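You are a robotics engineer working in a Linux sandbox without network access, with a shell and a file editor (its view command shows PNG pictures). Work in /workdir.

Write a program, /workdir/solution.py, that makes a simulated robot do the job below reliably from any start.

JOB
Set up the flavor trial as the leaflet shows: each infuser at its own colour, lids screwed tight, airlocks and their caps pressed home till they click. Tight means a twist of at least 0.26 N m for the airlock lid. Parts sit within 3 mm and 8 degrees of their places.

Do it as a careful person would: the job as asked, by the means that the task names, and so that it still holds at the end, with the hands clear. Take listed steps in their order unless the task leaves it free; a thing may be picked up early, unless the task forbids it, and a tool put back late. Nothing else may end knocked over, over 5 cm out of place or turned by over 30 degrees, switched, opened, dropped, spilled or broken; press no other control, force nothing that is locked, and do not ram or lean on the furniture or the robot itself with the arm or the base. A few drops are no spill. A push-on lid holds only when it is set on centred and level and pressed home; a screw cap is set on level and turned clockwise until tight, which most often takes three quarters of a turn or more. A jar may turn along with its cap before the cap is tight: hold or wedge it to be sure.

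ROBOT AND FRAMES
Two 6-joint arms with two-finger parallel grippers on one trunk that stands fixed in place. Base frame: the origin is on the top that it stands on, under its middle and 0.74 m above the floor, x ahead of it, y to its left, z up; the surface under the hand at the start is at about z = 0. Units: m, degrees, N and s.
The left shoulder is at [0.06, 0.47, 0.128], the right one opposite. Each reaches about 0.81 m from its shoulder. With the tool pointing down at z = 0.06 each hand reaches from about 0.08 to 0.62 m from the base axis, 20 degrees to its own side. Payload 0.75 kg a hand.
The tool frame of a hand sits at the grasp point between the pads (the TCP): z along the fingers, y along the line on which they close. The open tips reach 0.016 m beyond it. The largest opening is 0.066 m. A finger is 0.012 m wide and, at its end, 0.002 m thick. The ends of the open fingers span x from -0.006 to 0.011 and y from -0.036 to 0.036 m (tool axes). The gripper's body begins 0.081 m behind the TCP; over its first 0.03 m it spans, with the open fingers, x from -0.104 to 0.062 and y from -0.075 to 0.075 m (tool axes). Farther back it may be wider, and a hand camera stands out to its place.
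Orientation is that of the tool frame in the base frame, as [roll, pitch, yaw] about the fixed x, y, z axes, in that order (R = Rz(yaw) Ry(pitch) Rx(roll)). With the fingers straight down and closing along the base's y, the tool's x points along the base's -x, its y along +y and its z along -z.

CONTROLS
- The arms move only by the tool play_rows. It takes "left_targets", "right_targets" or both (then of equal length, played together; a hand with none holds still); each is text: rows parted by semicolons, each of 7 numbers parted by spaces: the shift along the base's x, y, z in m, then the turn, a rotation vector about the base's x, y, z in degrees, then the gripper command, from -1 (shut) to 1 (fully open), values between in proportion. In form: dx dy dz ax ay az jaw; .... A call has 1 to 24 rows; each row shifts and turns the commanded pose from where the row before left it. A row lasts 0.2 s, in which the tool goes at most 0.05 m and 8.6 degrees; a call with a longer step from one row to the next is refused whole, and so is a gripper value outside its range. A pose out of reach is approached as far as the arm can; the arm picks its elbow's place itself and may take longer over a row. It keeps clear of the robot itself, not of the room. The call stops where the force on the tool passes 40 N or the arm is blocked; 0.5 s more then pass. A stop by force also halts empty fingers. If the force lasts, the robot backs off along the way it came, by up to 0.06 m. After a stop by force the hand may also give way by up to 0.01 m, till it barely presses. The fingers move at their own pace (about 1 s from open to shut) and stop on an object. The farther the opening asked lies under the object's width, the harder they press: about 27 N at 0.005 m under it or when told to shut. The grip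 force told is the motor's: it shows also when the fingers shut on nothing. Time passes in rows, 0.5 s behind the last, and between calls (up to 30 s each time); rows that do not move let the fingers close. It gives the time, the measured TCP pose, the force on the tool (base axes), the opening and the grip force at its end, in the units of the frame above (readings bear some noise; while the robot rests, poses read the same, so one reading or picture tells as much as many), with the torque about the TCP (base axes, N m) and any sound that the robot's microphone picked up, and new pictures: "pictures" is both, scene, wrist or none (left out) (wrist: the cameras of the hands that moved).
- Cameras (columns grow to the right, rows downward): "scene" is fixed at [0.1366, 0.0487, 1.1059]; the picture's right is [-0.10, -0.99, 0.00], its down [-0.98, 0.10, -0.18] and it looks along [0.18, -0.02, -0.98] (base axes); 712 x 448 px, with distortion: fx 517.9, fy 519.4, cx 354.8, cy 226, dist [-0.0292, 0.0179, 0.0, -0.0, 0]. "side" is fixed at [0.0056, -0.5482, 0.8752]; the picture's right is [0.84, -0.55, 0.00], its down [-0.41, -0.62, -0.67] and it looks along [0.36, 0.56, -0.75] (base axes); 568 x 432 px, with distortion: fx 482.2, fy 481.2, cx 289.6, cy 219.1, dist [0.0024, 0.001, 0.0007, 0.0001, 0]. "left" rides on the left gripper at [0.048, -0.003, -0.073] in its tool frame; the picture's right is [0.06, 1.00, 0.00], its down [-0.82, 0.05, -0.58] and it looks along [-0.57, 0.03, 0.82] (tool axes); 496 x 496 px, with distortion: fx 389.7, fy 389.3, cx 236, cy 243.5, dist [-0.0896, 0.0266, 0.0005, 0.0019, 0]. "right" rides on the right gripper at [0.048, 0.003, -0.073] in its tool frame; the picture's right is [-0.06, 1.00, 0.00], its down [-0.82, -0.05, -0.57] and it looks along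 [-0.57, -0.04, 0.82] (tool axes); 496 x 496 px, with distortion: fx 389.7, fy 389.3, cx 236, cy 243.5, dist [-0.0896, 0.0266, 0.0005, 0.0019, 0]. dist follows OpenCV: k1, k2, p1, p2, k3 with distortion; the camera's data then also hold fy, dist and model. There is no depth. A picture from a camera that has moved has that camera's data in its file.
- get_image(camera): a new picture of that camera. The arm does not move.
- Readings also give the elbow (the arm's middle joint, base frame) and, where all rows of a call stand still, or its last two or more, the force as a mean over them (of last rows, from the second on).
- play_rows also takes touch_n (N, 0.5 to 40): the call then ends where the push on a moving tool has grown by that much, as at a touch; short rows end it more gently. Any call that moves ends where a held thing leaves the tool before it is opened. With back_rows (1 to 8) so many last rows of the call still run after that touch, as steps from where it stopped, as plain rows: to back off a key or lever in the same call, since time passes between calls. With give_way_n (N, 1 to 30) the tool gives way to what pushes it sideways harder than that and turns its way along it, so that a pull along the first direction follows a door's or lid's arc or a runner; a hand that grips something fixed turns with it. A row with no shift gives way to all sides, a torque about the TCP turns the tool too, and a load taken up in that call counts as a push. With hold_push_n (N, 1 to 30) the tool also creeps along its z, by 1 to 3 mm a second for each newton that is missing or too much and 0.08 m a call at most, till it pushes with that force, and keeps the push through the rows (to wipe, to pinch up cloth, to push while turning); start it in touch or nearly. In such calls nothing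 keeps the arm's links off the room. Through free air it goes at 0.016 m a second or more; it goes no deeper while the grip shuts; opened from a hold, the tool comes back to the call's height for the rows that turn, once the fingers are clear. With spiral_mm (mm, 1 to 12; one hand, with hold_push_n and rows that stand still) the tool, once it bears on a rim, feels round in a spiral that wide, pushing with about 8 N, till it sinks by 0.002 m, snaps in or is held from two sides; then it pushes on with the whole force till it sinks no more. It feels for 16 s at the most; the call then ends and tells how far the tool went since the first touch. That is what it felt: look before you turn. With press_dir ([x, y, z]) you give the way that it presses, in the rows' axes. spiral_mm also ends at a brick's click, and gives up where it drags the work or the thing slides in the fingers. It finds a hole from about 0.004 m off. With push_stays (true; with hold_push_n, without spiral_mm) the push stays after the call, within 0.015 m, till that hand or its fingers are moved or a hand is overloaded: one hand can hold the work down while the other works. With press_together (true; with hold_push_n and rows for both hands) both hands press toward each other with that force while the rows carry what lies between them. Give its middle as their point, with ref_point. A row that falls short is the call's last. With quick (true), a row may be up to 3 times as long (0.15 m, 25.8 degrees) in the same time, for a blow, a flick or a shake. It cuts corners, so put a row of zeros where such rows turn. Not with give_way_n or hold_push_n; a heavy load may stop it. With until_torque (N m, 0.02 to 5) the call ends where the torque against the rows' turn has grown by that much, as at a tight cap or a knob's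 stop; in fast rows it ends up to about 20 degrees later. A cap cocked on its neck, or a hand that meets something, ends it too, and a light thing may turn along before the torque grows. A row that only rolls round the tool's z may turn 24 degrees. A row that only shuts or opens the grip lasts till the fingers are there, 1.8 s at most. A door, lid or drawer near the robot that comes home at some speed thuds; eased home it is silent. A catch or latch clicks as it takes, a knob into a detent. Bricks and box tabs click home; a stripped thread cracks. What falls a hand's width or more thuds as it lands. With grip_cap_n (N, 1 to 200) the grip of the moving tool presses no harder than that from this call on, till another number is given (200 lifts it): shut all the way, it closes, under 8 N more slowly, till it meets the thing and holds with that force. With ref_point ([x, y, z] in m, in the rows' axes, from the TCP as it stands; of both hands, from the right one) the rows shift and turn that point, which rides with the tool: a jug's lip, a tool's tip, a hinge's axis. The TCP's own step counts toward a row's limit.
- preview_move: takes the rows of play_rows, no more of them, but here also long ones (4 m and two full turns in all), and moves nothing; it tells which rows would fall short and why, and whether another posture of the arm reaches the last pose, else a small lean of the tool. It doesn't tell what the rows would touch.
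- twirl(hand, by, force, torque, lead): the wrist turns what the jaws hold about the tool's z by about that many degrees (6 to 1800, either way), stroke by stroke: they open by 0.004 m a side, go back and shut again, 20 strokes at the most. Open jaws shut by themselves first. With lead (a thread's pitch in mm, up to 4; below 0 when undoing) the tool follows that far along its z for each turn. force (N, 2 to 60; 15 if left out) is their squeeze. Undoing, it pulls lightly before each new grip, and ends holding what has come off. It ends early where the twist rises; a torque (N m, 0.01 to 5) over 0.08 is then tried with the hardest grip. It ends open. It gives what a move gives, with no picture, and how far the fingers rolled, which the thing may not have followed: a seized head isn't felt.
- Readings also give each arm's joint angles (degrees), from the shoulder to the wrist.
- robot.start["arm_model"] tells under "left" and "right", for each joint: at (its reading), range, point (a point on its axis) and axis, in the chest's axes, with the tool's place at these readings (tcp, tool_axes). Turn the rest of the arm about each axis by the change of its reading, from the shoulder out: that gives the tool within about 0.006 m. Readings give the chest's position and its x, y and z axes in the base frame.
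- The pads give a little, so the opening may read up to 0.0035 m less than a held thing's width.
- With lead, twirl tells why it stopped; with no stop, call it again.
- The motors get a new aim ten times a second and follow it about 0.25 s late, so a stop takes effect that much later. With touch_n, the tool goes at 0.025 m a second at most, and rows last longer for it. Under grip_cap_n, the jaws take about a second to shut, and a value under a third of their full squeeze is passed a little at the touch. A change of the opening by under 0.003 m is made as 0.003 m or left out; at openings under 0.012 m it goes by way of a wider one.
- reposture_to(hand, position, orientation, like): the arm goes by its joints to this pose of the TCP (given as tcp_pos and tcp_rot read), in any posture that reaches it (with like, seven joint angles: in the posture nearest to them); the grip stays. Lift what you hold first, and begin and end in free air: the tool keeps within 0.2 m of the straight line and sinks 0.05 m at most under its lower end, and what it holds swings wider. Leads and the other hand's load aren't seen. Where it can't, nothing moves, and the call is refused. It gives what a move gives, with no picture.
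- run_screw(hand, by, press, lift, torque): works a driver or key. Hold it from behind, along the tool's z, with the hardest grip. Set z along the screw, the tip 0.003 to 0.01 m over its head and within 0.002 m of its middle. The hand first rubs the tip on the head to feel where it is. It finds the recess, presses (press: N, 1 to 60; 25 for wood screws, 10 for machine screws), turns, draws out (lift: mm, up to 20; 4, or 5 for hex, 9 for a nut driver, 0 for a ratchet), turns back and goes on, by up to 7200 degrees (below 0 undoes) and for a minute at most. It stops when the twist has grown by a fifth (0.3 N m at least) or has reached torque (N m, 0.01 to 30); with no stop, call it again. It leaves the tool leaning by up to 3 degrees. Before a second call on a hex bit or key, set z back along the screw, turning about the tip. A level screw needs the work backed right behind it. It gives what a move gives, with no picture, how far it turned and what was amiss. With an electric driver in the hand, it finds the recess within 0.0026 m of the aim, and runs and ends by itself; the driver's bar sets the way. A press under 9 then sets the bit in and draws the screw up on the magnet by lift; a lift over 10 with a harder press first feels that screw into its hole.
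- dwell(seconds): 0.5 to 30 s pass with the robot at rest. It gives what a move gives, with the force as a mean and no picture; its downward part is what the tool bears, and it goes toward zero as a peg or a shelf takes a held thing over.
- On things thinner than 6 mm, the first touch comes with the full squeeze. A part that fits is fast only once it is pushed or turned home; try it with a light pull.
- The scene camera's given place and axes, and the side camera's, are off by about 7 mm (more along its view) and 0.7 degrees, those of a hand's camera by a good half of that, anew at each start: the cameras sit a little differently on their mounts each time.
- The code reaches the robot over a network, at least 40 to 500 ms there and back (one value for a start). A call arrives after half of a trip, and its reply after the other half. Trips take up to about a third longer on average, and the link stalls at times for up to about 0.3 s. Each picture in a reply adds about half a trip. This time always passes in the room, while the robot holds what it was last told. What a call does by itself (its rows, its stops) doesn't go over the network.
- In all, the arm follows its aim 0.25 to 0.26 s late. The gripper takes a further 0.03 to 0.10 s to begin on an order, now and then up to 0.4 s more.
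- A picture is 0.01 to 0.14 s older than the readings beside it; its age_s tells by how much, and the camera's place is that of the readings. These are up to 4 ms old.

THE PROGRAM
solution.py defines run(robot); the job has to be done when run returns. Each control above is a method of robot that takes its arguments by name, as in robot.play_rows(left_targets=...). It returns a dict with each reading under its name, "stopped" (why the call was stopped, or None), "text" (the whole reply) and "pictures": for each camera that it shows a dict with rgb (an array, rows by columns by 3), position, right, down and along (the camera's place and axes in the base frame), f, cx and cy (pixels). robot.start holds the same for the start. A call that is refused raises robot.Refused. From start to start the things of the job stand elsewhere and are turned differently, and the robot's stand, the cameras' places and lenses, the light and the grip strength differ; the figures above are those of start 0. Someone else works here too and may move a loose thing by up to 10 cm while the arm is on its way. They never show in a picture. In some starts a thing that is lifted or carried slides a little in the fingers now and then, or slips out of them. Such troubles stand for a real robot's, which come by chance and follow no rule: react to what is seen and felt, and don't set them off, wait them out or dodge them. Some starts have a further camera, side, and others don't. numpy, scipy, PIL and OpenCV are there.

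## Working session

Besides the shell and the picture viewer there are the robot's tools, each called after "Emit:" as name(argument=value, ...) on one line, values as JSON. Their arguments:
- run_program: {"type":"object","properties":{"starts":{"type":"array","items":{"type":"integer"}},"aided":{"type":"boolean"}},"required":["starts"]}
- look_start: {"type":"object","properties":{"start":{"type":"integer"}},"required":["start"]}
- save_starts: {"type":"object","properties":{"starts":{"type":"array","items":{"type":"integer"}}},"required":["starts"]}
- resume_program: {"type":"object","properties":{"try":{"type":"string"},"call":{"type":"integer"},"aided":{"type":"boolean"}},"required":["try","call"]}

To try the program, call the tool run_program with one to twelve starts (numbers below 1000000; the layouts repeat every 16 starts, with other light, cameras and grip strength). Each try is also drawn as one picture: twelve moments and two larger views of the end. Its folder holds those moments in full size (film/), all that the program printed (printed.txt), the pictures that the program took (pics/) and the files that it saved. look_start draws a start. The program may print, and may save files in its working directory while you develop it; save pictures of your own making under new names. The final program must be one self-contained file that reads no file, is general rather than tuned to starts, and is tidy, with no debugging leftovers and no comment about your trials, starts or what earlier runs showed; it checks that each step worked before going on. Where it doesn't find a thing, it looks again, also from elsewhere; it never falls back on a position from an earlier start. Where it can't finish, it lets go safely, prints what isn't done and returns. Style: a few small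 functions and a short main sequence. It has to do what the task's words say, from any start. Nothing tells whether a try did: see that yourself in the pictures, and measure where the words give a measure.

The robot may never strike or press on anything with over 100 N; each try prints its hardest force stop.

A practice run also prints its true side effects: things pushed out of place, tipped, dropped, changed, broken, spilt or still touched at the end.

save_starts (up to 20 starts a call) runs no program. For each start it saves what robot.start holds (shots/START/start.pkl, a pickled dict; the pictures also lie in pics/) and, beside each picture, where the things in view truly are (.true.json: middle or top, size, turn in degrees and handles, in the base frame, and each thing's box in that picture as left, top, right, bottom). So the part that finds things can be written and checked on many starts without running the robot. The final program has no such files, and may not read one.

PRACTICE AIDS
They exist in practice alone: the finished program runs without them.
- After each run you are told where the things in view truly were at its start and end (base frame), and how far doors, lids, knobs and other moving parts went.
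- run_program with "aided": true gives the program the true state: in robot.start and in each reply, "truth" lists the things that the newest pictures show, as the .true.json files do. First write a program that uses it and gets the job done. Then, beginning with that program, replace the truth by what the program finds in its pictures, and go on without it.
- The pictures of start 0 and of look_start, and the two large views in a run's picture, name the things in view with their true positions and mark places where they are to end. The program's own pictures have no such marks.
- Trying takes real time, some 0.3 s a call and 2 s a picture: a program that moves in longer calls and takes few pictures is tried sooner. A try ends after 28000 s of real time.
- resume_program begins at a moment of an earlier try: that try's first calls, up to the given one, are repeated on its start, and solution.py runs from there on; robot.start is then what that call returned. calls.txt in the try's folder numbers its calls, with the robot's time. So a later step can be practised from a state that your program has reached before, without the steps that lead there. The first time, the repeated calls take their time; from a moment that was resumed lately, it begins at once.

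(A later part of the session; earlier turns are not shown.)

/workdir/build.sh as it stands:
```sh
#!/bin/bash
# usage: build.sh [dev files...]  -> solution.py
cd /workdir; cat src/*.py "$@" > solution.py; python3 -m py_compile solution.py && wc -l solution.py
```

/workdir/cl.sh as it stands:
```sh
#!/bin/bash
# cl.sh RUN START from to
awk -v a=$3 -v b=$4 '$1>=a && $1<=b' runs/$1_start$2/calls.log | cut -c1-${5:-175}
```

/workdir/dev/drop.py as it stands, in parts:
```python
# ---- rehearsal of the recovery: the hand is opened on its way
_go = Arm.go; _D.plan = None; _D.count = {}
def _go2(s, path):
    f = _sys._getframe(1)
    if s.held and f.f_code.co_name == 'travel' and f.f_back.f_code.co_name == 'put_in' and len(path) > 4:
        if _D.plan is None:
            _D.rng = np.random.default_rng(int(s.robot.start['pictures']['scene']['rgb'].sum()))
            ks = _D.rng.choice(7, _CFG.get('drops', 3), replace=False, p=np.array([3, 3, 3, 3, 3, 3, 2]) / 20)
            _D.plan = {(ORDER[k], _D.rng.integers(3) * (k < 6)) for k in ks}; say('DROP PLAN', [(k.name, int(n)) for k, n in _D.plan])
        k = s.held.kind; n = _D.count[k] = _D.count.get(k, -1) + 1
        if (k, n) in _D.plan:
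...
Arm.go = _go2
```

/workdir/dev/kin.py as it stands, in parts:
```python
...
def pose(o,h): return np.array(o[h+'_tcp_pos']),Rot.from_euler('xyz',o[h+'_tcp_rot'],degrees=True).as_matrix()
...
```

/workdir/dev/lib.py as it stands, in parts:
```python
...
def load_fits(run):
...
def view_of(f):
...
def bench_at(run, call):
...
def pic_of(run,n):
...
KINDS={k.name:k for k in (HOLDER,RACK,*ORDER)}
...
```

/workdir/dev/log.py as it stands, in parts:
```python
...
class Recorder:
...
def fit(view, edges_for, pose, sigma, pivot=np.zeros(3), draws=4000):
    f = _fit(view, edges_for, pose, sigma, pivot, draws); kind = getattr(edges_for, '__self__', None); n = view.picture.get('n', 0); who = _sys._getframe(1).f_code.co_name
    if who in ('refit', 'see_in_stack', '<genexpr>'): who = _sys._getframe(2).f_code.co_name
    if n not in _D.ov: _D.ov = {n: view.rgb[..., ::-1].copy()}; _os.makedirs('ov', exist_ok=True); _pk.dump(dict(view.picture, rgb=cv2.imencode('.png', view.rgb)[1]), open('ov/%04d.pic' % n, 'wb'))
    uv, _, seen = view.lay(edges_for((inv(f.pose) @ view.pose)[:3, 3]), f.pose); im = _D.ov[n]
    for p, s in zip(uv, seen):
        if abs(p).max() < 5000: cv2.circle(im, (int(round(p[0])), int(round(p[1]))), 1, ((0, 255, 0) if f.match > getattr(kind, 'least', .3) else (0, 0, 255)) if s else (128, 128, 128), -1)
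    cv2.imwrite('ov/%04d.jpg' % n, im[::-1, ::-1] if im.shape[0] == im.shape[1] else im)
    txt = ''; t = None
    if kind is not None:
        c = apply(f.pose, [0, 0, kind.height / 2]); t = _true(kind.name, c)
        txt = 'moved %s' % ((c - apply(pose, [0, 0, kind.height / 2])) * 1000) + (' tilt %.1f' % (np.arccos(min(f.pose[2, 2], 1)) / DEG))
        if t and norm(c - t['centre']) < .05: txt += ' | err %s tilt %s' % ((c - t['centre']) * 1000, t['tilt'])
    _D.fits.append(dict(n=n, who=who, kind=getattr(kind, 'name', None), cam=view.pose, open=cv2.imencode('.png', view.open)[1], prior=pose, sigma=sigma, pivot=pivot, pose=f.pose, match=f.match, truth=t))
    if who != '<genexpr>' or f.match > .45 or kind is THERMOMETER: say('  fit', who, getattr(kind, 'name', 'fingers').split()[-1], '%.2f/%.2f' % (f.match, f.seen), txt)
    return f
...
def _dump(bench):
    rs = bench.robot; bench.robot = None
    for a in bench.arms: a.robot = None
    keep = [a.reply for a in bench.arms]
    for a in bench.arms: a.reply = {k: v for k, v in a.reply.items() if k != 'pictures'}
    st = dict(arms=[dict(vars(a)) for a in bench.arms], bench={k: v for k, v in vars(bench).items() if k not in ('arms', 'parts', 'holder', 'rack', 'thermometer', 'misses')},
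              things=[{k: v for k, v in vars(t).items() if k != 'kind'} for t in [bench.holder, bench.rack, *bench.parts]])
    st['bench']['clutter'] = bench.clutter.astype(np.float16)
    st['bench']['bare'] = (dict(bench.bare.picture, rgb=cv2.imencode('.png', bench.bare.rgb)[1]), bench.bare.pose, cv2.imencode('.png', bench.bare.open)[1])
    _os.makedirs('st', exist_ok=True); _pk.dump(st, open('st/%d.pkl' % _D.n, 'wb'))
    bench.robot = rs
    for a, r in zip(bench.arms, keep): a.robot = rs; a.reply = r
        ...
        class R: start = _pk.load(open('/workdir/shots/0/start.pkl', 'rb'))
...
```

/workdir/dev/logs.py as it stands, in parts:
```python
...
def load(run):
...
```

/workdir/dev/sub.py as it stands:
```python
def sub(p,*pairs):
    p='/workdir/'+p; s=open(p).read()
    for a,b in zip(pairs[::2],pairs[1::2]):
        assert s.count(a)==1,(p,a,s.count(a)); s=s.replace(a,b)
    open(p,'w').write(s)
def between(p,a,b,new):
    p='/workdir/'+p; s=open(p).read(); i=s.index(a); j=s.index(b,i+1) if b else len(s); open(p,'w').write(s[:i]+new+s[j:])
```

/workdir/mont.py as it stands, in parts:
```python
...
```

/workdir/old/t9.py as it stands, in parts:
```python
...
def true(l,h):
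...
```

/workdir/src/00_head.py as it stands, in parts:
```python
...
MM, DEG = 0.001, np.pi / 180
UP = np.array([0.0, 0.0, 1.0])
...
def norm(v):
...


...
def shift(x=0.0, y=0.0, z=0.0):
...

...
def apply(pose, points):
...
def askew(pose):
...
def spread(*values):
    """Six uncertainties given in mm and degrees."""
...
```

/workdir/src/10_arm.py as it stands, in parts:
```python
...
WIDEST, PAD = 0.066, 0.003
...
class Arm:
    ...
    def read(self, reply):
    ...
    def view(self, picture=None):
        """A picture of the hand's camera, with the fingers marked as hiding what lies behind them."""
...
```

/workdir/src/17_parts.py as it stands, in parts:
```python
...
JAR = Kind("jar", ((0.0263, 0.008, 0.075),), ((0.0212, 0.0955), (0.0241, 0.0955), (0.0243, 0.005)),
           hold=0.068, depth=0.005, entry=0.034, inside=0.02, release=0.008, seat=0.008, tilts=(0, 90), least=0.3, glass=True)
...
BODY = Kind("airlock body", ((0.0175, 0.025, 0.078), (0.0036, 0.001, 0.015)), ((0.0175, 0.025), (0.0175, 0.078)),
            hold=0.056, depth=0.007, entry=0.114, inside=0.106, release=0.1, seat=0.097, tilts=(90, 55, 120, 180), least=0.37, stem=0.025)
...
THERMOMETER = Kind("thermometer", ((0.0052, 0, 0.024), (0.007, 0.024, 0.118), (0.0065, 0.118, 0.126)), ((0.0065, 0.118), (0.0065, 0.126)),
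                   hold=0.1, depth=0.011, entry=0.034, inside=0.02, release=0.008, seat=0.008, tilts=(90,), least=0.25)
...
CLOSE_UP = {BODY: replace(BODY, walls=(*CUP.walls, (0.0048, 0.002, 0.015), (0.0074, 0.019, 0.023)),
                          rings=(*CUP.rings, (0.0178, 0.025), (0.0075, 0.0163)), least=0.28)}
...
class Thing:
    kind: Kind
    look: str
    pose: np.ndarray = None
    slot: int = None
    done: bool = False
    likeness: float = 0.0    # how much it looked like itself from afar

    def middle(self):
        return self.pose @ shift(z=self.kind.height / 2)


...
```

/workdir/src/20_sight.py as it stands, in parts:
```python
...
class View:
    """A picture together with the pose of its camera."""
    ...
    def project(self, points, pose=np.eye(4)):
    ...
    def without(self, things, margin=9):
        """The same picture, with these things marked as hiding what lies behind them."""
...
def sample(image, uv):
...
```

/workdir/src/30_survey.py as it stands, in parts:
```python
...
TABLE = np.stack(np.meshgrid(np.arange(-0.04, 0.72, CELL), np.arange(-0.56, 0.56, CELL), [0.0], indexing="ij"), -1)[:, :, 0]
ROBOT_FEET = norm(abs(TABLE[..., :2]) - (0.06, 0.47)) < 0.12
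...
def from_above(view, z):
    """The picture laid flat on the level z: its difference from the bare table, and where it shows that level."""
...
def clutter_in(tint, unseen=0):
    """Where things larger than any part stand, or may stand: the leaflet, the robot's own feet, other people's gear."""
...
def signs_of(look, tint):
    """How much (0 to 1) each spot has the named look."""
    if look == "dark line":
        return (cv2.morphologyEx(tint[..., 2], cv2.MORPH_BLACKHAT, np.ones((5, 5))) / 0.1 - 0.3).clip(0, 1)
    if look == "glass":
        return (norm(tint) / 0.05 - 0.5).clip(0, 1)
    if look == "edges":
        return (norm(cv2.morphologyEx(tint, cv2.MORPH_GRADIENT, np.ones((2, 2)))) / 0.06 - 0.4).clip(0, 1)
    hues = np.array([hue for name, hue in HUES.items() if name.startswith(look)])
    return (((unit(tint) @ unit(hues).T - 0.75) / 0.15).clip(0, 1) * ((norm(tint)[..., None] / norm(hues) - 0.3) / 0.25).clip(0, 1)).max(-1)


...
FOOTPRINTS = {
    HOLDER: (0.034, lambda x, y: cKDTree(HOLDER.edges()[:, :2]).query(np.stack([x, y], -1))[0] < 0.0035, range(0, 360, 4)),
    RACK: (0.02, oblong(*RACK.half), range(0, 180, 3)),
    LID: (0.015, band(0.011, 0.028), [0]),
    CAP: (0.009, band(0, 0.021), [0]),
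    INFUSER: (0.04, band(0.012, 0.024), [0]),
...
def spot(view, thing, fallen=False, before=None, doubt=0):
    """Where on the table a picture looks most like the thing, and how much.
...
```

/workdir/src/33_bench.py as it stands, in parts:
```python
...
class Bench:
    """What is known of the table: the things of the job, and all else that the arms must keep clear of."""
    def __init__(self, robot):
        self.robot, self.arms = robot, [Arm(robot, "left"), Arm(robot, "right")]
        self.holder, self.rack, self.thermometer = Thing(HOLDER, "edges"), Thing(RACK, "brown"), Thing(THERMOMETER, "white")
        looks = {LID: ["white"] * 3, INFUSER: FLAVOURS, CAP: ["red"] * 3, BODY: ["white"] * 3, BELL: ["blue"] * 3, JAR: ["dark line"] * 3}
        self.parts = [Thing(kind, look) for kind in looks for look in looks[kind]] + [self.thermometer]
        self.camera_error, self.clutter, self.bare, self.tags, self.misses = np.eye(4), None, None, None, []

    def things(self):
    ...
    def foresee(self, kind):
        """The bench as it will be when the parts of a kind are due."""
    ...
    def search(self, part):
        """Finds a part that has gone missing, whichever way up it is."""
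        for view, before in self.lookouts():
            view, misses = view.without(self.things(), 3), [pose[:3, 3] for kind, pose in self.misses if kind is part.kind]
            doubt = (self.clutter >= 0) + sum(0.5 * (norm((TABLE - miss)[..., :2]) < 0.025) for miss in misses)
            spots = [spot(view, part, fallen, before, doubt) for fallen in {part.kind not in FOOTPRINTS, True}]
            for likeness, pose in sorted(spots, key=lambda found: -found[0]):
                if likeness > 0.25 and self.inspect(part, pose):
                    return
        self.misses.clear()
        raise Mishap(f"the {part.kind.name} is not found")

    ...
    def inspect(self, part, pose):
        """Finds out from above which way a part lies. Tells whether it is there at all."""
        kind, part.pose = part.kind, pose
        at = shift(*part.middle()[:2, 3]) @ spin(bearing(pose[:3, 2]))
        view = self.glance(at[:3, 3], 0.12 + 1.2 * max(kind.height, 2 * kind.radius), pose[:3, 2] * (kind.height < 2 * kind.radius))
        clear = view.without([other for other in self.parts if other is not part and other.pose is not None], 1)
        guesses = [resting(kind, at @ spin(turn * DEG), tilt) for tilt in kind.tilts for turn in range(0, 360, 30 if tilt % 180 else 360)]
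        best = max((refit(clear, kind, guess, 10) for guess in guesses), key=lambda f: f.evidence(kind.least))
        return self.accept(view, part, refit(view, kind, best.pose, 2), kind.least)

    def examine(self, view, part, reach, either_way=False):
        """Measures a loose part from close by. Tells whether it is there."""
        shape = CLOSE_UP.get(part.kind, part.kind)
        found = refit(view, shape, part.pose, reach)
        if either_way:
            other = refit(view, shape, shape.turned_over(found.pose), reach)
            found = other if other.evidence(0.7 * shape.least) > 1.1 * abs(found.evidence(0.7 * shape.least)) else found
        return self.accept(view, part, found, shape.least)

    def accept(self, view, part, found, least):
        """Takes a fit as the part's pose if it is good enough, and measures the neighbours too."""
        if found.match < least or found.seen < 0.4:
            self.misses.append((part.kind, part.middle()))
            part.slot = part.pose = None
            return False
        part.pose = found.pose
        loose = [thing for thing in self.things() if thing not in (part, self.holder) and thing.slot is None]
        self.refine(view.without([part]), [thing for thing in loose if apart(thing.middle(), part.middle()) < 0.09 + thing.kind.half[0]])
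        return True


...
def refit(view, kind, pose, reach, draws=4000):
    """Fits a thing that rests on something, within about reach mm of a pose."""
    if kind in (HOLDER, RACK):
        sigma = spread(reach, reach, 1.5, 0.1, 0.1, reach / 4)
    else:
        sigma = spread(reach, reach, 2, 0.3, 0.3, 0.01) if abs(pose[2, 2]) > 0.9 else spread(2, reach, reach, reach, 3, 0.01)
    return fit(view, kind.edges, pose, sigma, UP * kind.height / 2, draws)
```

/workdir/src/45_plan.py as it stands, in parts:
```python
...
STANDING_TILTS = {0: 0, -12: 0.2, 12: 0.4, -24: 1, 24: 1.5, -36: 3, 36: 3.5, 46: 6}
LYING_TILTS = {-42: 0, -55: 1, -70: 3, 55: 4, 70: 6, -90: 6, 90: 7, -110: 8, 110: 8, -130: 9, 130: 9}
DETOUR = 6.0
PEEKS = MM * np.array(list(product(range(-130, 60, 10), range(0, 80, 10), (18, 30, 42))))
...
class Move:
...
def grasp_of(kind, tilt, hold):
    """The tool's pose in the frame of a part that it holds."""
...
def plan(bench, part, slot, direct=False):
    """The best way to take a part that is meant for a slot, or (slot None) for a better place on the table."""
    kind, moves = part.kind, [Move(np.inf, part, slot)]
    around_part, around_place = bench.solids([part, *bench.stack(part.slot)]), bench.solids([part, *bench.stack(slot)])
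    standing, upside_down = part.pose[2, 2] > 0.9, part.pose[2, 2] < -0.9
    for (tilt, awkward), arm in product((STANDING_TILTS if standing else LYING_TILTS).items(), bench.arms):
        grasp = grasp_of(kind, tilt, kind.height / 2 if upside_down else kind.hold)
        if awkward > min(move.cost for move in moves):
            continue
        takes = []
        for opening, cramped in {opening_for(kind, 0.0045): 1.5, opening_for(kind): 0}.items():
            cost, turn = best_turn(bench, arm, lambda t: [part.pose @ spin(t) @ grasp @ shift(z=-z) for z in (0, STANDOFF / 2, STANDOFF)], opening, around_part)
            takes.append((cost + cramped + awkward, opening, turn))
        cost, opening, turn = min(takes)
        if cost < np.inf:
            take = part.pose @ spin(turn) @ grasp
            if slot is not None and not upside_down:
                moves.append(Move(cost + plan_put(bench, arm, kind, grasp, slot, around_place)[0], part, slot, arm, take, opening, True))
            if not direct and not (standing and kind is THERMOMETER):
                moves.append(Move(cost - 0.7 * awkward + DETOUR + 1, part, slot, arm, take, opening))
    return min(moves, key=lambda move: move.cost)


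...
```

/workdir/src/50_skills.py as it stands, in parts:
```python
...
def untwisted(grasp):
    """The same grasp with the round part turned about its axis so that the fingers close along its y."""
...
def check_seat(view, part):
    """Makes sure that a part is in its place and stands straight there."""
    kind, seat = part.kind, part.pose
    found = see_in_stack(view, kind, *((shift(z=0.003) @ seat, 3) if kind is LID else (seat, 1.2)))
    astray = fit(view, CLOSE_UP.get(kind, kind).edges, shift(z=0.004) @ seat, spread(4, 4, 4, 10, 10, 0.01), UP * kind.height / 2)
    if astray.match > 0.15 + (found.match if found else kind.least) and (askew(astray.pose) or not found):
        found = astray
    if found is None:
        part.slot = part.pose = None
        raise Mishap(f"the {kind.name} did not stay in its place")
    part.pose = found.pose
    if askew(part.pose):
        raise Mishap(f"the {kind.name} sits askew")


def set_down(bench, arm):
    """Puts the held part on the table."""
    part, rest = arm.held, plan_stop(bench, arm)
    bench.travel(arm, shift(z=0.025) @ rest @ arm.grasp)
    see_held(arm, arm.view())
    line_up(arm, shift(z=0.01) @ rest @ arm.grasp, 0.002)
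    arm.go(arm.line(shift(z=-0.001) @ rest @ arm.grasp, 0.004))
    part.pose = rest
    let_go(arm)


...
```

```bash
cd /workdir && cat > /tmp/v.py <<'EOF'
exec(open('/workdir/dev/lib.py').read())
v=View(pic_of('050_start130',57)); tint,seen=from_above(v,.095)
a=sample(v.rgb,v.project(TABLE,shift(z=.095)))[...,::-1].copy(); blind=cv2.dilate(clutter_in(tint),np.ones((5,5)))|~seen|ROBOT_FEET
s=np.dstack([signs_of('dark line',tint)*255]*3).astype(np.uint8); s[blind>0,2]=120
cv2.imwrite('/workdir/v/a.png',np.hstack([a[::-1,::-1],s[::-1,::-1]]))
EOF
python3 /tmp/v.py
```

```text
(no output)
```

View /workdir/v/a.png

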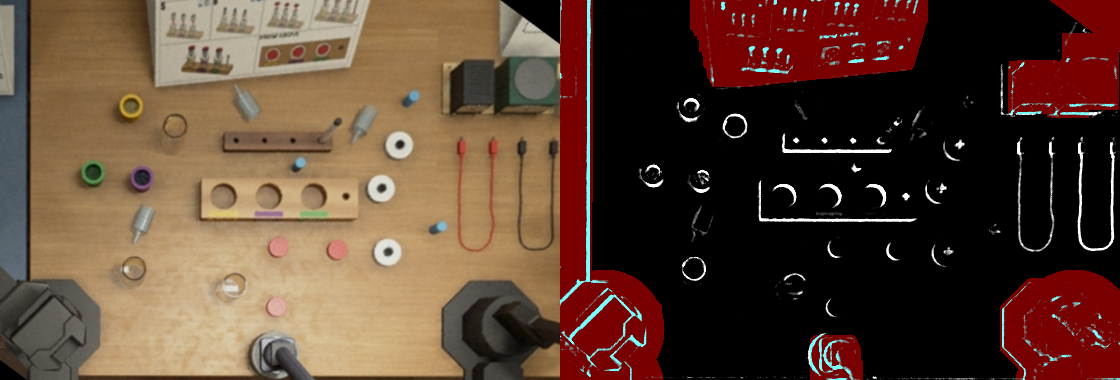

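```bash
cd /workdir && cat dev/t57.py | head -30; ls shots | wc -l; ls -d runs/0*_start*/ov | wc -l
```

```text
exec(open('/workdir/dev/lib.py').read())
import os
for d in sorted(sum((glob.glob('runs/%s*'%a) for a in sys.argv[1].split(',')),[])):
    F=load_fits(d[5:]); sv=[f for f in F if f['kind']=='rack' and f['who']=='survey']; n=sv[-1]['n']
    old=[(m[1],float(m[2]),np.array(m[3].split(),float)) for m in re.finditer(r'^\[%d\] spot -> (.*) (\S+) \[(.*)\]'%n,open(d+'/dev.txt').read(),re.M)]
    b=bench_at(d[5:],min(int(f[:-4]) for f in os.listdir(d+'/st'))); v=View(pic_of(d[5:],n),sv[-1]['cam']); b.overview=lambda:v; b.rack.pose=None
    b.parts=Bench(b.robot).parts; b.survey(); s=''
    for p in b.parts[:-1]:
        e=min(norm(o[2]-p.pose[:2,3]*1000) for o in old if o[0]==p.kind.name)
        s+=' %s%d%s'%(p.kind.name.split()[-1][0],p.likeness*100,'' if e<8 else '(%s)'%(p.pose[:2,3]*1000))
    print(d[5:],s,flush=True)
16
89
```

```bash
cd /workdir && cat > dev/t66.py <<'EOF'
exec(open('/workdir/dev/lib.py').read())
import os
# true jars per layout from the shots
TJ={}
for f in glob.glob('/workdir/shots/*/pics/*scene.true.json')+glob.glob('/workdir/shots/*/*scene.true.json'):
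    J=json.load(open(f)); T=J if isinstance(J,list) else next(v for v in J.values() if isinstance(v,list))
    TJ[int(f.split('/')[3])%16]=[(t.get('centre') or t.get('middle'))[:2] for t in T if t['name']=='trial jar']
k5=np.ones((5,5))
def bh(t): return cv2.morphologyEx(t[...,2],cv2.MORPH_BLACKHAT,k5)
def th(t): return cv2.morphologyEx(t[...,2],cv2.MORPH_TOPHAT,k5)
def med(t): return norm(t-cv2.medianBlur(np.float32(t),5))
V={'now':lambda t:(bh(t)/.1-.3).clip(0,1),'bh.05':lambda t:(bh(t)/.05-.3).clip(0,1),'bh+th':lambda t:(np.maximum(bh(t),th(t))/.1-.3).clip(0,1),
   'bh+th.06':lambda t:(np.maximum(bh(t),th(t))/.06-.3).clip(0,1),'bh.035':lambda t:(bh(t)/.035-.4).clip(0,1)}
_so=signs_of; R={k:[] for k in V}
for d in sorted(glob.glob('runs/04[5-9]_start*')+glob.glob('runs/05*_start*')):
    try: F=load_fits(d[5:]); sv=[f for f in F if f['kind']=='rack' and f['who']=='survey']; n=sv[-1]['n']; b=bench_at(d[5:],min(int(f[:-4]) for f in os.listdir(d+'/st')))
    except Exception: continue
    s=int(d.split('start')[1]); v=View(pic_of(d[5:],n),sv[-1]['cam']); v=v.without([b.holder,b.rack],3)
    P=Bench(b.robot).parts
    for p in P:
        if p.kind in FOOTPRINTS and p.kind is not JAR: p.pose=spot(v,p)[1]; v=v.without([p],2)
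    for name,f in V.items():
        signs_of=lambda look,t:f(t); w=v; got=[]
        for k in range(4):
            j=Thing(JAR,'x'); l,j.pose=spot(w,j); w=w.without([j],2); got.append((l,min(norm(j.pose[:2,3]-c) for c in TJ[s%16])<.025))
        signs_of=_so; tr=[l for l,ok in got if ok]; R[name].append((min(tr) if len(tr)>=3 else 0,max([l for l,ok in got if not ok]+[0]),s))
for name,L in R.items():
    L.sort(key=lambda r:r[0]-r[1]); print(name,len(L),' '.join('%.2f/%.2f@%d'%r for r in L[:9]),'| max false %.2f'%max(r[1] for r in L))
EOF
timeout 570 python3 dev/t66.py
```

```text
now 52 0.00/0.30@130 0.24/0.30@114 0.30/0.30@106 0.20/0.19@123 0.31/0.29@68 0.26/0.24@94 0.35/0.31@141 0.34/0.28@118 0.26/0.19@124 | max false 0.31
bh.05 52 0.29/0.32@130 0.37/0.33@106 0.40/0.32@141 0.37/0.28@118 0.41/0.32@114 0.36/0.26@124 0.38/0.26@94 0.36/0.23@123 0.48/0.31@68 | max false 0.33
bh+th 52 0.22/0.30@130 0.29/0.30@114 0.31/0.29@68 0.26/0.24@94 0.35/0.31@141 0.35/0.29@78 0.26/0.19@124 0.35/0.28@118 0.28/0.19@123 | max false 0.31
bh+th.06 52 0.36/0.32@130 0.37/0.32@141 0.37/0.29@118 0.35/0.26@94 0.34/0.24@124 0.45/0.31@68 0.46/0.30@78 0.48/0.31@114 0.46/0.26@126 | max false 0.33
bh.035 52 0.29/0.32@130 0.38/0.32@106 0.39/0.32@141 0.36/0.28@118 0.38/0.26@124 0.39/0.26@94 0.46/0.33@114 0.49/0.32@78 0.42/0.24@123 | max false 0.34
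```

```bash
cd /workdir && cat > /tmp/e4.py <<'EOF'
exec(open('/workdir/dev/sub.py').read())
sub('src/30_survey.py', '''    if look == "dark line":
        return (cv2.morphologyEx(tint[..., 2], cv2.MORPH_BLACKHAT, np.ones((5, 5))) / 0.1 - 0.3).clip(0, 1)
''', '''    if look == "thin line":
        dark, bright = (cv2.morphologyEx(tint[..., 2], way, np.ones((5, 5))) for way in (cv2.MORPH_BLACKHAT, cv2.MORPH_TOPHAT))
        return (np.maximum(dark, bright) / 0.06 - 0.3).clip(0, 1)
''')
sub('src/33_bench.py', '"dark line"', '"thin line"', 'self.tags, self.misses =', 'self.tags, self.tried =',
'''            view, misses = view.without(self.things(), 3), [pose[:3, 3] for kind, pose in self.misses if kind is part.kind]
            doubt = (self.clutter >= 0) + sum(0.5 * (norm((TABLE - miss)[..., :2]) < 0.025) for miss in misses)
''', '''            view, tried = view.without(self.things(), 3), [old.middle()[:2, 3] for old in self.tried if old.kind is part.kind]
            doubt = (self.clutter >= 0) + sum(0.5 * (norm(TABLE[..., :2] - at) < 0.025) for at in tried)
''', '''                if likeness > 0.25 and self.inspect(part, pose):
                    return
        self.misses.clear()
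''', '''                if likeness > 0.25:
                    self.tried.append(replace(part, pose=pose))
                    if self.inspect(part, pose):
                        return
        self.tried.clear()
''', '''            self.misses.append((part.kind, part.middle()))
''', '', 'refit(view, kind, best.pose, 2), kind.least)', 'refit(view, kind, best.pose, 2), max(kind.least, 0.36))')
sub('dev/log.py', "'thermometer', 'misses')", "'thermometer', 'tried')")
EOF
python3 /tmp/e4.py && ./build.sh && ./cl.sh 050 129 714 745 170; ls runs/050_start129/ov | awk -F. '$1>700 && $1<760 && $2=="jpg"' | tr '\n' ' '; python3 mo.py 050 129:57,129:715,129:720,129:731,129:735 3 0.7 raw
```

```text
1458 solution.py
714 r travel<pick_up [ 470.5 -100.8   79.2] F [-0.6  1.4  3.8] w 51.2 bod[488, -69, 18]/90/-17
716 r line_up<pick_up [467.7 -88.2  70.8] F [-8.2 -7.8 -1.1] w 51.2 bod[488, -69, 18]/90/-17
717 r settle<line_up [470.1 -97.1  58.1] F [-7.  -5.5  1.3] w 51.2 bod[488, -69, 18]/90/-17
718 r settle<line_up [473.5 -89.1  67.7] F [2.2 0.1 3.5] w 51.2 bod[488, -69, 18]/90/-17
719 r settle<line_up [469.8 -92.3  62.2] F [-3.7 -3.8  1.1] w 51.2 bod[488, -69, 18]/90/-17
721 r reach_in<pick_up [485.6 -76.4  57.9] F [-5.4 -5.3 19.3] w 51.2 bod[488, -69, 18]/90/-17
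722 r relax<free_hands [486.6 -75.4  59.1] F [1.3 0.9 3.9] w 51.2 bod[488, -69, 18]/90/-17
723 r free_hands<persist [476.9 -83.4  82.2] F [ 9.2  9.3 -1.5] w 51.2 bod[488, -69, 18]/90/-17
724 r park<overview [ 385.9 -588.4  346.8] F [ 7.9 -2.5  6. ] w 51.2
725 r park<overview [ 246.6 -646.6  335.9] F [ 4.1 -4.8  4.3] w 51.2
726 r anchor<park [ 245.7 -646.7  335.5] F [ 3.7 -2.6  4.9] w 51.2
728 r travel<pick_up [ 483.8 -122.9  153.3] F [-14.3  -9.7  -4.7] w 51.2
729 r travel<pick_up [477.2 -84.6  90.9] F [0.7 2.  2.6] w 51.2 bod[488, -69, 18]/90/-17
730 r travel<pick_up [485.5 -98.5  79.3] F [17.4 12.3  0.4] w 51.2 bod[488, -69, 18]/90/-17
732 r travel<pick_up [ 466.9 -107.6  167.8] F [10.6  8.4  1.6] w 51.2 bod[488, -69, 18]/90/-17
733 r travel<pick_up [ 456.9 -117.2   89.9] F [2.5 0.1 3.8] w 51.2
734 r travel<pick_up [ 465.6 -114.6   87.6] F [-5.4 -9.  13.6] w 50.5
736 r travel<pick_up [473.2 -97.7 168.8] F [-13.5  -9.3  -3.9] w 51.2 bod[488, -69, 18]/90/-17
737 r travel<pick_up [484.6 -91.7  98.2] F [-14.7 -10.8  -2.8] w 51.2 bod[488, -69, 18]/90/-17
738 r travel<pick_up [478.5 -89.1  77.8] F [17.6 13.1  0.6] w 51.2 bod[488, -69, 18]/90/-17
740 r line_up<pick_up [477.1 -89.2  69.9] F [16.5 12.2  0.1] w 51.2 bod[488, -69, 18]/90/-17
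741 r settle<line_up [479.7 -88.6  66.9] F [-12.   -9.7  -1. ] w 51.2 bod[488, -69, 18]/90/-17
742 r settle<line_up [477.6 -88.9  60.5] F [11.2  8.2  0.8] w 51.2 bod[488, -69, 18]/90/-17
743 r settle<line_up [477.6 -87.7  68.1] F [-14.1 -10.5  -1. ] w 51.2 bod[488, -69, 18]/90/-17
744 r settle<line_up [479.6 -86.5  68.9] F [2.3 2.4 2.5] w 51.2 bod[488, -69, 18]/90/-17
0715.jpg 0720.jpg 0727.jpg 0731.jpg 0735.jpg 0739.jpg 0745.jpg 0753.jpg 
```

View /workdir/v/a.png

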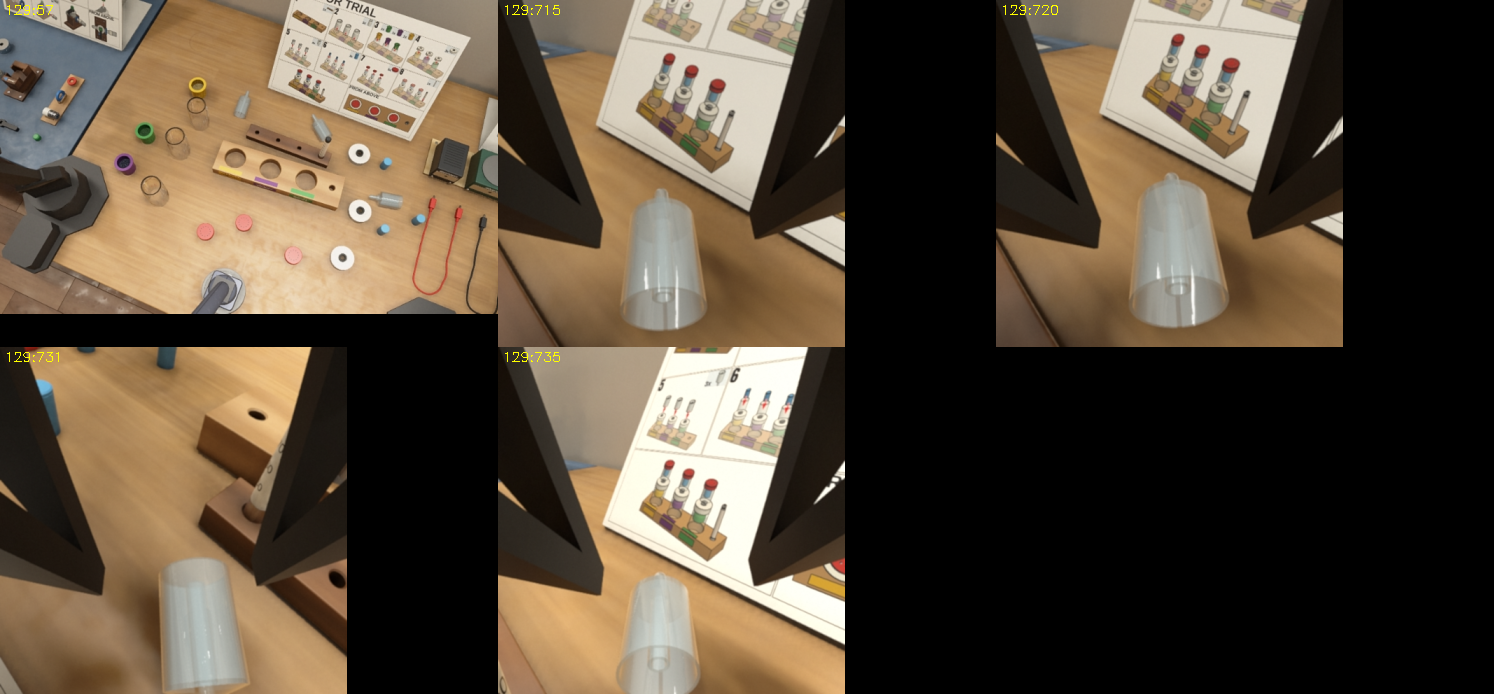

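```bash
cd /workdir && cat > /tmp/e5.py <<'EOF'
exec(open('/workdir/dev/sub.py').read())
sub('src/45_plan.py', '''    for (tilt, awkward), arm in product((STANDING_TILTS if standing else LYING_TILTS).items(), bench.arms):
        grasp = grasp_of(kind, tilt, kind.height / 2 if upside_down else kind.hold)
        if awkward > min(move.cost for move in moves):
            continue
        takes = []
''', '''    holds = [kind.hold] * (not upside_down) + [kind.height / 2] * (not standing and not direct)
    for hold, (tilt, awkward), arm in product(holds, (STANDING_TILTS if standing else LYING_TILTS).items(), bench.arms):
        grasp, takes, awkward = grasp_of(kind, tilt, hold), [], awkward + 8 * (hold != kind.hold)
        if awkward > min(move.cost for move in moves):
            continue
''', 'if slot is not None and not upside_down:', 'if slot is not None and hold == kind.hold:')
EOF
python3 /tmp/e5.py && ./build.sh && cat > /tmp/p.py <<'EOF'
exec(open('/workdir/dev/lib.py').read())
import os,time
def mv(m):
    g = untwisted(inv(m.part.pose) @ m.take); h=apply(g,[PAD,0,m.part.kind.depth])[2]
    return '%s slot %s tilt %.0f hold %.0f open %.0f cost %.1f direct %s' % (m.arm.name, m.slot, np.arctan2(g[0, 2], -g[2, 2]) / DEG, h*1000, m.opening * 1000, m.cost, m.direct)
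for run in sys.argv[1].split(','):
    calls=sorted(int(f[:-4]) for f in os.listdir('runs/%s/st'%run)); b=bench_at(run,calls[0])
    for p in b.parts:
        if p.kind is BODY:
            t=time.time(); later=plan(b.foresee(BODY),p,1); print(run,p.middle()[:3,3]*1000,'later',mv(later),'| now',mv(plan(b,p,None)),'%.1fs'%(time.time()-t))
EOF
timeout 300 python3 /tmp/p.py 050_start129,048_start97,050_start139,050_start133,050_start142
```

```text
1458 solution.py
050_start129 [486.3 -70.6  15.2] later right slot 1 tilt -70 hold 39 open 51 cost 15.4 direct False | now right slot None tilt -70 hold 39 open 51 cost 15.4 direct False 3.5s
050_start129 [ 355.8 -289.4   15.9] later right slot 1 tilt -55 hold 56 open 51 cost 3.6 direct True | now right slot None tilt -55 hold 56 open 51 cost 8.7 direct False 0.9s
050_start129 [474.4 147.8  15.5] later left slot 1 tilt -70 hold 56 open 51 cost 5.2 direct True | now left slot None tilt -70 hold 56 open 51 cost 8.8 direct False 1.2s
048_start97 [ 356.2 -288.    15.8] later right slot 1 tilt -55 hold 56 open 51 cost 3.3 direct True | now right slot None tilt -55 hold 56 open 51 cost 8.4 direct False 0.8s
048_start97 [486.5 -69.1  14.6] later right slot 1 tilt -70 hold 39 open 51 cost 13.9 direct False | now right slot None tilt -70 hold 39 open 51 cost 13.9 direct False 3.2s
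048_start97 [473.6 150.3  14.5] later left slot 1 tilt -70 hold 56 open 51 cost 5.2 direct True | now left slot None tilt -70 hold 56 open 51 cost 9.3 direct False 1.4s
050_start139 [471.6 106.6  15.7] later left slot 1 tilt -42 hold 56 open 51 cost 2.3 direct True | now left slot None tilt -90 hold 56 open 51 cost 10.3 direct False 1.2s
050_start139 [ 393.6 -322.5   16. ] later right slot 1 tilt -42 hold 56 open 51 cost 2.7 direct True | now right slot None tilt -55 hold 56 open 51 cost 8.6 direct False 1.0s
050_start139 [100.   20.   17.5] later left slot 1 tilt -55 hold 56 open 51 cost 3.2 direct True | now left slot None tilt -55 hold 56 open 51 cost 8.4 direct False 1.1s
050_start133 [525.6 185.9  19. ] later left slot 1 tilt -42 hold 56 open 51 cost 2.3 direct True | now left slot None tilt -70 hold 56 open 51 cost 8.8 direct False 0.8s
050_start133 [507.    6.6  18.8] later left slot 1 tilt 130 hold 56 open 51 cost 10.6 direct False | now left slot None tilt 130 hold 56 open 51 cost 10.6 direct False 2.1s
050_start133 [ 178.3 -193.8   14.8] later right slot 1 tilt -55 hold 56 open 51 cost 3.1 direct True | now right slot None tilt -55 hold 56 open 51 cost 8.3 direct False 1.4s
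050_start142 [496.   -3.2  17.5] later right slot 1 tilt -70 hold 39 open 51 cost 17.1 direct False | now right slot None tilt -70 hold 39 open 51 cost 17.1 direct False 4.0s
050_start142 [516.3 143.5  17.2] later left slot 1 tilt -55 hold 56 open 51 cost 3.8 direct True | now left slot None tilt -55 hold 56 open 51 cost 8.3 direct False 0.9s
050_start142 [238.6  47.   17.2] later right slot 1 tilt -55 hold 56 open 51 cost 4.7 direct True | now right slot None tilt -70 hold 56 open 51 cost 8.7 direct False 1.5s
```

```bash
cd /workdir && python3 - <<'EOF'
import glob,json
for f in sorted(glob.glob('/workdir/shots/*/pics/*scene.true.json')+glob.glob('/workdir/shots/*/*scene.true.json'),key=lambda f:int(f.split('/')[3])):
    J=json.load(open(f)); T=J if isinstance(J,list) else next(v for v in J.values() if isinstance(v,list))
    print(f.split('/')[3],[(t['name'][-6:],t.get('yaw'),[round(x,2) for x in t['centre'][:2]]) for t in T if t['name'] in('jar holder','stick thermometer')],end=' | ')
print(); print([t for t in T if 'therm' in t['name']])
EOF
python3 - <<'EOF'
exec(open('/workdir/dev/lib.py').read())
a=pic_of('050_start129',720)['rgb'][::-1,::-1,::-1][20:260,150:390]
F=[f for f in load_fits('050_start129') if f['kind']=='thermometer']; print([(f['n'],f['who']) for f in F])
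ims=[cv2.resize(a,(480,480),interpolation=cv2.INTER_CUBIC)]+[cv2.resize(pic_of('050_start129',n)['rgb'][::-1,::-1,::-1],(480,480)) for n in (F[2]['n'],F[-1]['n'])]
cv2.imwrite('/workdir/v/a.png',np.hstack(ims))
EOF
```

```text
0 [('holder', -90.0, [0.33, 0.04]), ('ometer', -90.0, [0.46, -0.05])] | 1 [('holder', -86.0, [0.32, -0.01]), ('ometer', -90.0, [0.41, -0.1])] | 2 [('holder', -90.0, [0.33, -0.01]), ('ometer', -90.0, [0.46, -0.1])] | 3 [('holder', 89.0, [0.28, 0.01]), ('ometer', -101.0, [0.39, -0.08])] | 4 [('holder', -85.0, [0.36, 0.05]), ('ometer', -90.0, [0.46, -0.05])] | 5 [('holder', -95.0, [0.33, 0.02]), ('ometer', -94.0, [0.42, -0.05])] | 6 [('holder', -90.0, [0.37, 0.01]), ('ometer', -97.0, [0.47, -0.07])] | 7 [('holder', -90.0, [0.34, 0.01]), ('ometer', -89.0, [0.47, -0.11])] | 8 [('holder', -91.0, [0.32, 0.02]), ('ometer', -77.0, [0.45, -0.06])] | 9 [('holder', -90.0, [0.28, -0.01]), ('ometer', -86.0, [0.37, -0.09])] | 10 [('holder', -95.0, [0.36, 0.05]), ('ometer', -89.0, [0.48, -0.02])] | 11 [('holder', -90.0, [0.28, -0.01]), ('ometer', -90.0, [0.41, -0.1])] | 12 [('holder', -90.0, [0.29, -0.01]), ('ometer', -91.0, [0.39, -0.04])] | 13 [('holder', -89.0, [0.36, 0.0]), ('ometer', -90.0, [0.46, -0.1])] | 14 [('holder', -92.0, [0.34, 0.06]), ('ometer', -90.0, [0.43, -0.03])] | 15 [('holder', -92.0, [0.27, -0.02]), ('ometer', -90.0, [0.41, -0.1])] | 
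[{'name': 'stick thermometer', 'centre': [0.405, -0.1, 0.067], 'size': [0.014, 0.014, 0.128], 'yaw': -90.0, 'tilt': 0, 'foot_top_z': [0.003, 0.131], 'box': [412, 220, 424, 239]}]
[(61, 'find_thermometer'), (61, 'find_thermometer'), (76, 'refine'), (745, 'refine'), (1031, 'examine'), (1036, 'examine'), (1036, 'examine'), (1041, 'see_held'), (1056, 'see_held'), (1060, 'check_seat'), (1060, 'check_seat')]
```

View /workdir/v/a.png

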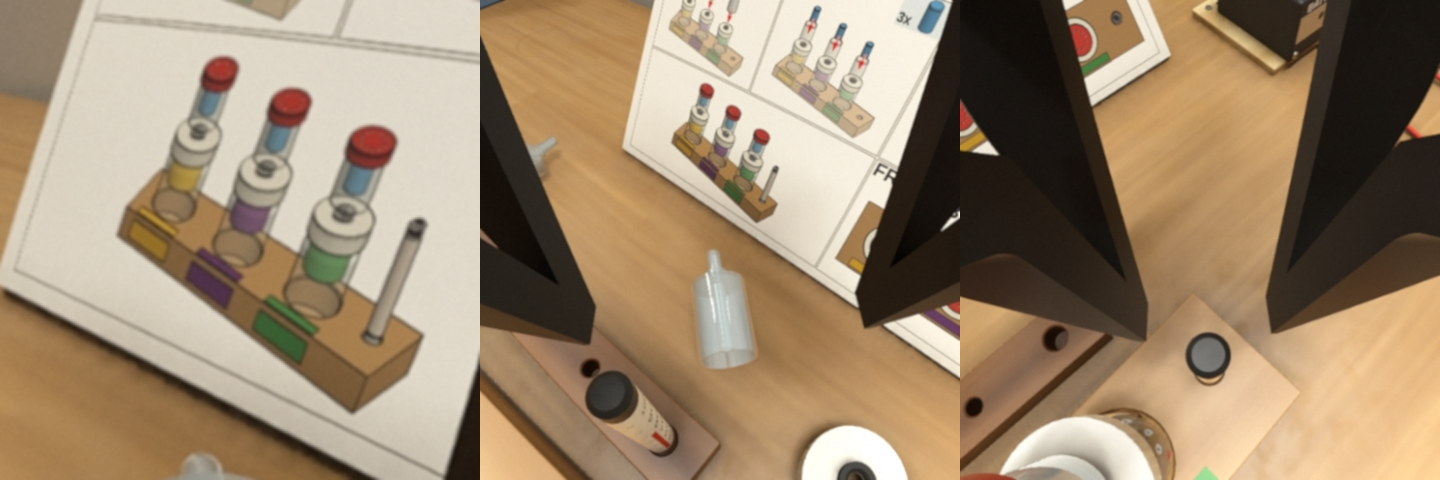

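```bash
cd /workdir && cat > /tmp/e6.py <<'EOF'
exec(open('/workdir/dev/sub.py').read())
sub('src/17_parts.py', '''    likeness: float = 0.0    # how much it looked like itself from afar
''', '''    likeness: float = 0.0    # how much it looked like itself from afar
    stops: int = 0           # how often it has been put down on the way
''')
sub('src/45_plan.py', 'DETOUR = 6.0', 'DETOUR = 7.0', '''            if not direct and not (standing and kind is THERMOMETER):
                moves.append(Move(cost - 0.7 * awkward + DETOUR + 1, part''', '''            if not direct and part.stops < 8 and not (standing and kind is THERMOMETER):
                moves.append(Move(cost - 0.7 * awkward + DETOUR + part.stops, part''')
sub('src/50_skills.py', '''    part.pose = rest
''', '''    part.pose, part.stops = rest, part.stops + 1
''', '''    astray = fit(view, CLOSE_UP.get(kind, kind).edges, shift(z=0.004) @ seat, spread(4, 4, 4, 10, 10, 0.01), UP * kind.height / 2)
    if astray.match > 0.15 + (found.match if found else kind.least) and (askew(astray.pose) or not found):
        found = astray
''', '''    tipped = fit_tipped(view, CLOSE_UP.get(kind, kind), seat)
    if tipped.match > 0.15 + (found.match if found else kind.least) and (askew(tipped.pose) or not found):
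        found = tipped
''')
sub('src/33_bench.py', '''        if either_way:
''', '''        if found.match < shape.least and (tipped := fit_tipped(view, shape, part.pose)).match > shape.least + 0.15:
            found = tipped
        if either_way:
''', '''    return fit(view, kind.edges, pose, sigma, UP * kind.height / 2, draws)
''', '''    return fit(view, kind.edges, pose, sigma, UP * kind.height / 2, draws)


def fit_tipped(view, kind, pose):
    """Fits a part that may be propped up on one side."""
    return fit(view, kind.edges, shift(z=0.004) @ pose, spread(4, 4, 4, 10, 10, 0.01), UP * kind.height / 2)
''')
sub('dev/log.py', "if who in ('refit', 'see_in_stack', '<genexpr>')", "if who in ('refit', 'see_in_stack', '<genexpr>', 'fit_tipped')", "if who != '<genexpr>' or f.match > .45 or kind is THERMOMETER:", "if who != '<genexpr>' or f.match > .45:")
EOF
python3 /tmp/e6.py && ./build.sh && cat > /tmp/p.py <<'EOF'
exec(open('/workdir/dev/lib.py').read())
import os
for d in sorted(glob.glob('runs/04[789]_start*')+glob.glob('runs/050_start*')):
    F=load_fits(d[5:]); G=[f for f in F if f['who']=='examine']; seen=set(); c=0
    for f in G:
        K=KINDS[f['kind']]; S=CLOSE_UP.get(K,K)
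        if f['n'] in seen: continue
        seen.add(f['n'])
        if f['match']<S.least and c<2:
            c+=1; t=fit_tipped(view_of(f),S,f['prior']); T=f['truth']; e=(apply(t.pose,UP*K.height/2)-T['centre'])*1000 if T else None
            print(d[5:].replace('_start',':'),f['n'],K.name.split()[-1],'%.2f -> %.2f%s'%(f['match'],t.match,'!' if t.match>S.least+.15 else ''),*(('tilt %.0f'%(np.arccos(t.pose[2,2])/DEG),e,T['tilt']) if T and norm(e)<30 else ()),end=' | ')
EOF
timeout 500 python3 /tmp/p.py
```

```text
1466 solution.py
047:81 783 body 0.25 -> 0.15 | 047:81 802 body 0.25 -> 0.26 tilt 76 [18.9 18.2 -3.7] 90 | 047:82 211 infuser 0.08 -> 0.06 | 047:84 107 jar 0.02 -> 0.03 | 047:85 260 lid 0.03 -> 0.05 | 047:92 700 bell 0.12 -> 0.13 | 047:94 81 jar 0.05 -> 0.09 | 048:104 175 infuser 0.06 -> 0.04 | 048:104 619 body 0.02 -> 0.02 | 048:106 155 jar 0.09 -> 0.11 | 048:98 624 body 0.04 -> 0.07 | 048:99 117 jar 0.06 -> 0.07 | 049:115 1313 cap 0.35 -> 0.67! | 049:115 1330 cap 0.17 -> 0.23 | 049:120 72 jar 0.07 -> 0.10 | 049:120 557 lid 0.09 -> 0.09 | 049:124 576 lid 0.27 -> 0.53 tilt 15 [ 2.1 -1.   3.7] 15 | 049:124 594 lid 0.28 -> 0.53 tilt 15 [ 2.4 -1.4  4.8] 15 | 049:125 1090 cap 0.18 -> 0.10 | 049:126 438 lid 0.03 -> 0.05 | 050:130 190 jar 0.20 -> 0.16 | 050:130 203 jar 0.18 -> 0.15 | 050:133 83 jar 0.06 -> 0.10 | 050:134 109 jar 0.10 -> 0.12 | 050:138 80 jar 0.14 -> 0.12 | 050:140 79 jar 0.09 -> 0.09 | 
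```

```bash
cd /workdir && sed -i 's/part.pose)).match > shape.least + 0.15:/part.pose)).match > shape.least + 0.1:/' src/33_bench.py && echo '{"mishaps":14,"drops":3}' > dev/cfg.json && ./build.sh dev/log.py dev/drop.py
```

```text
1622 solution.py
```

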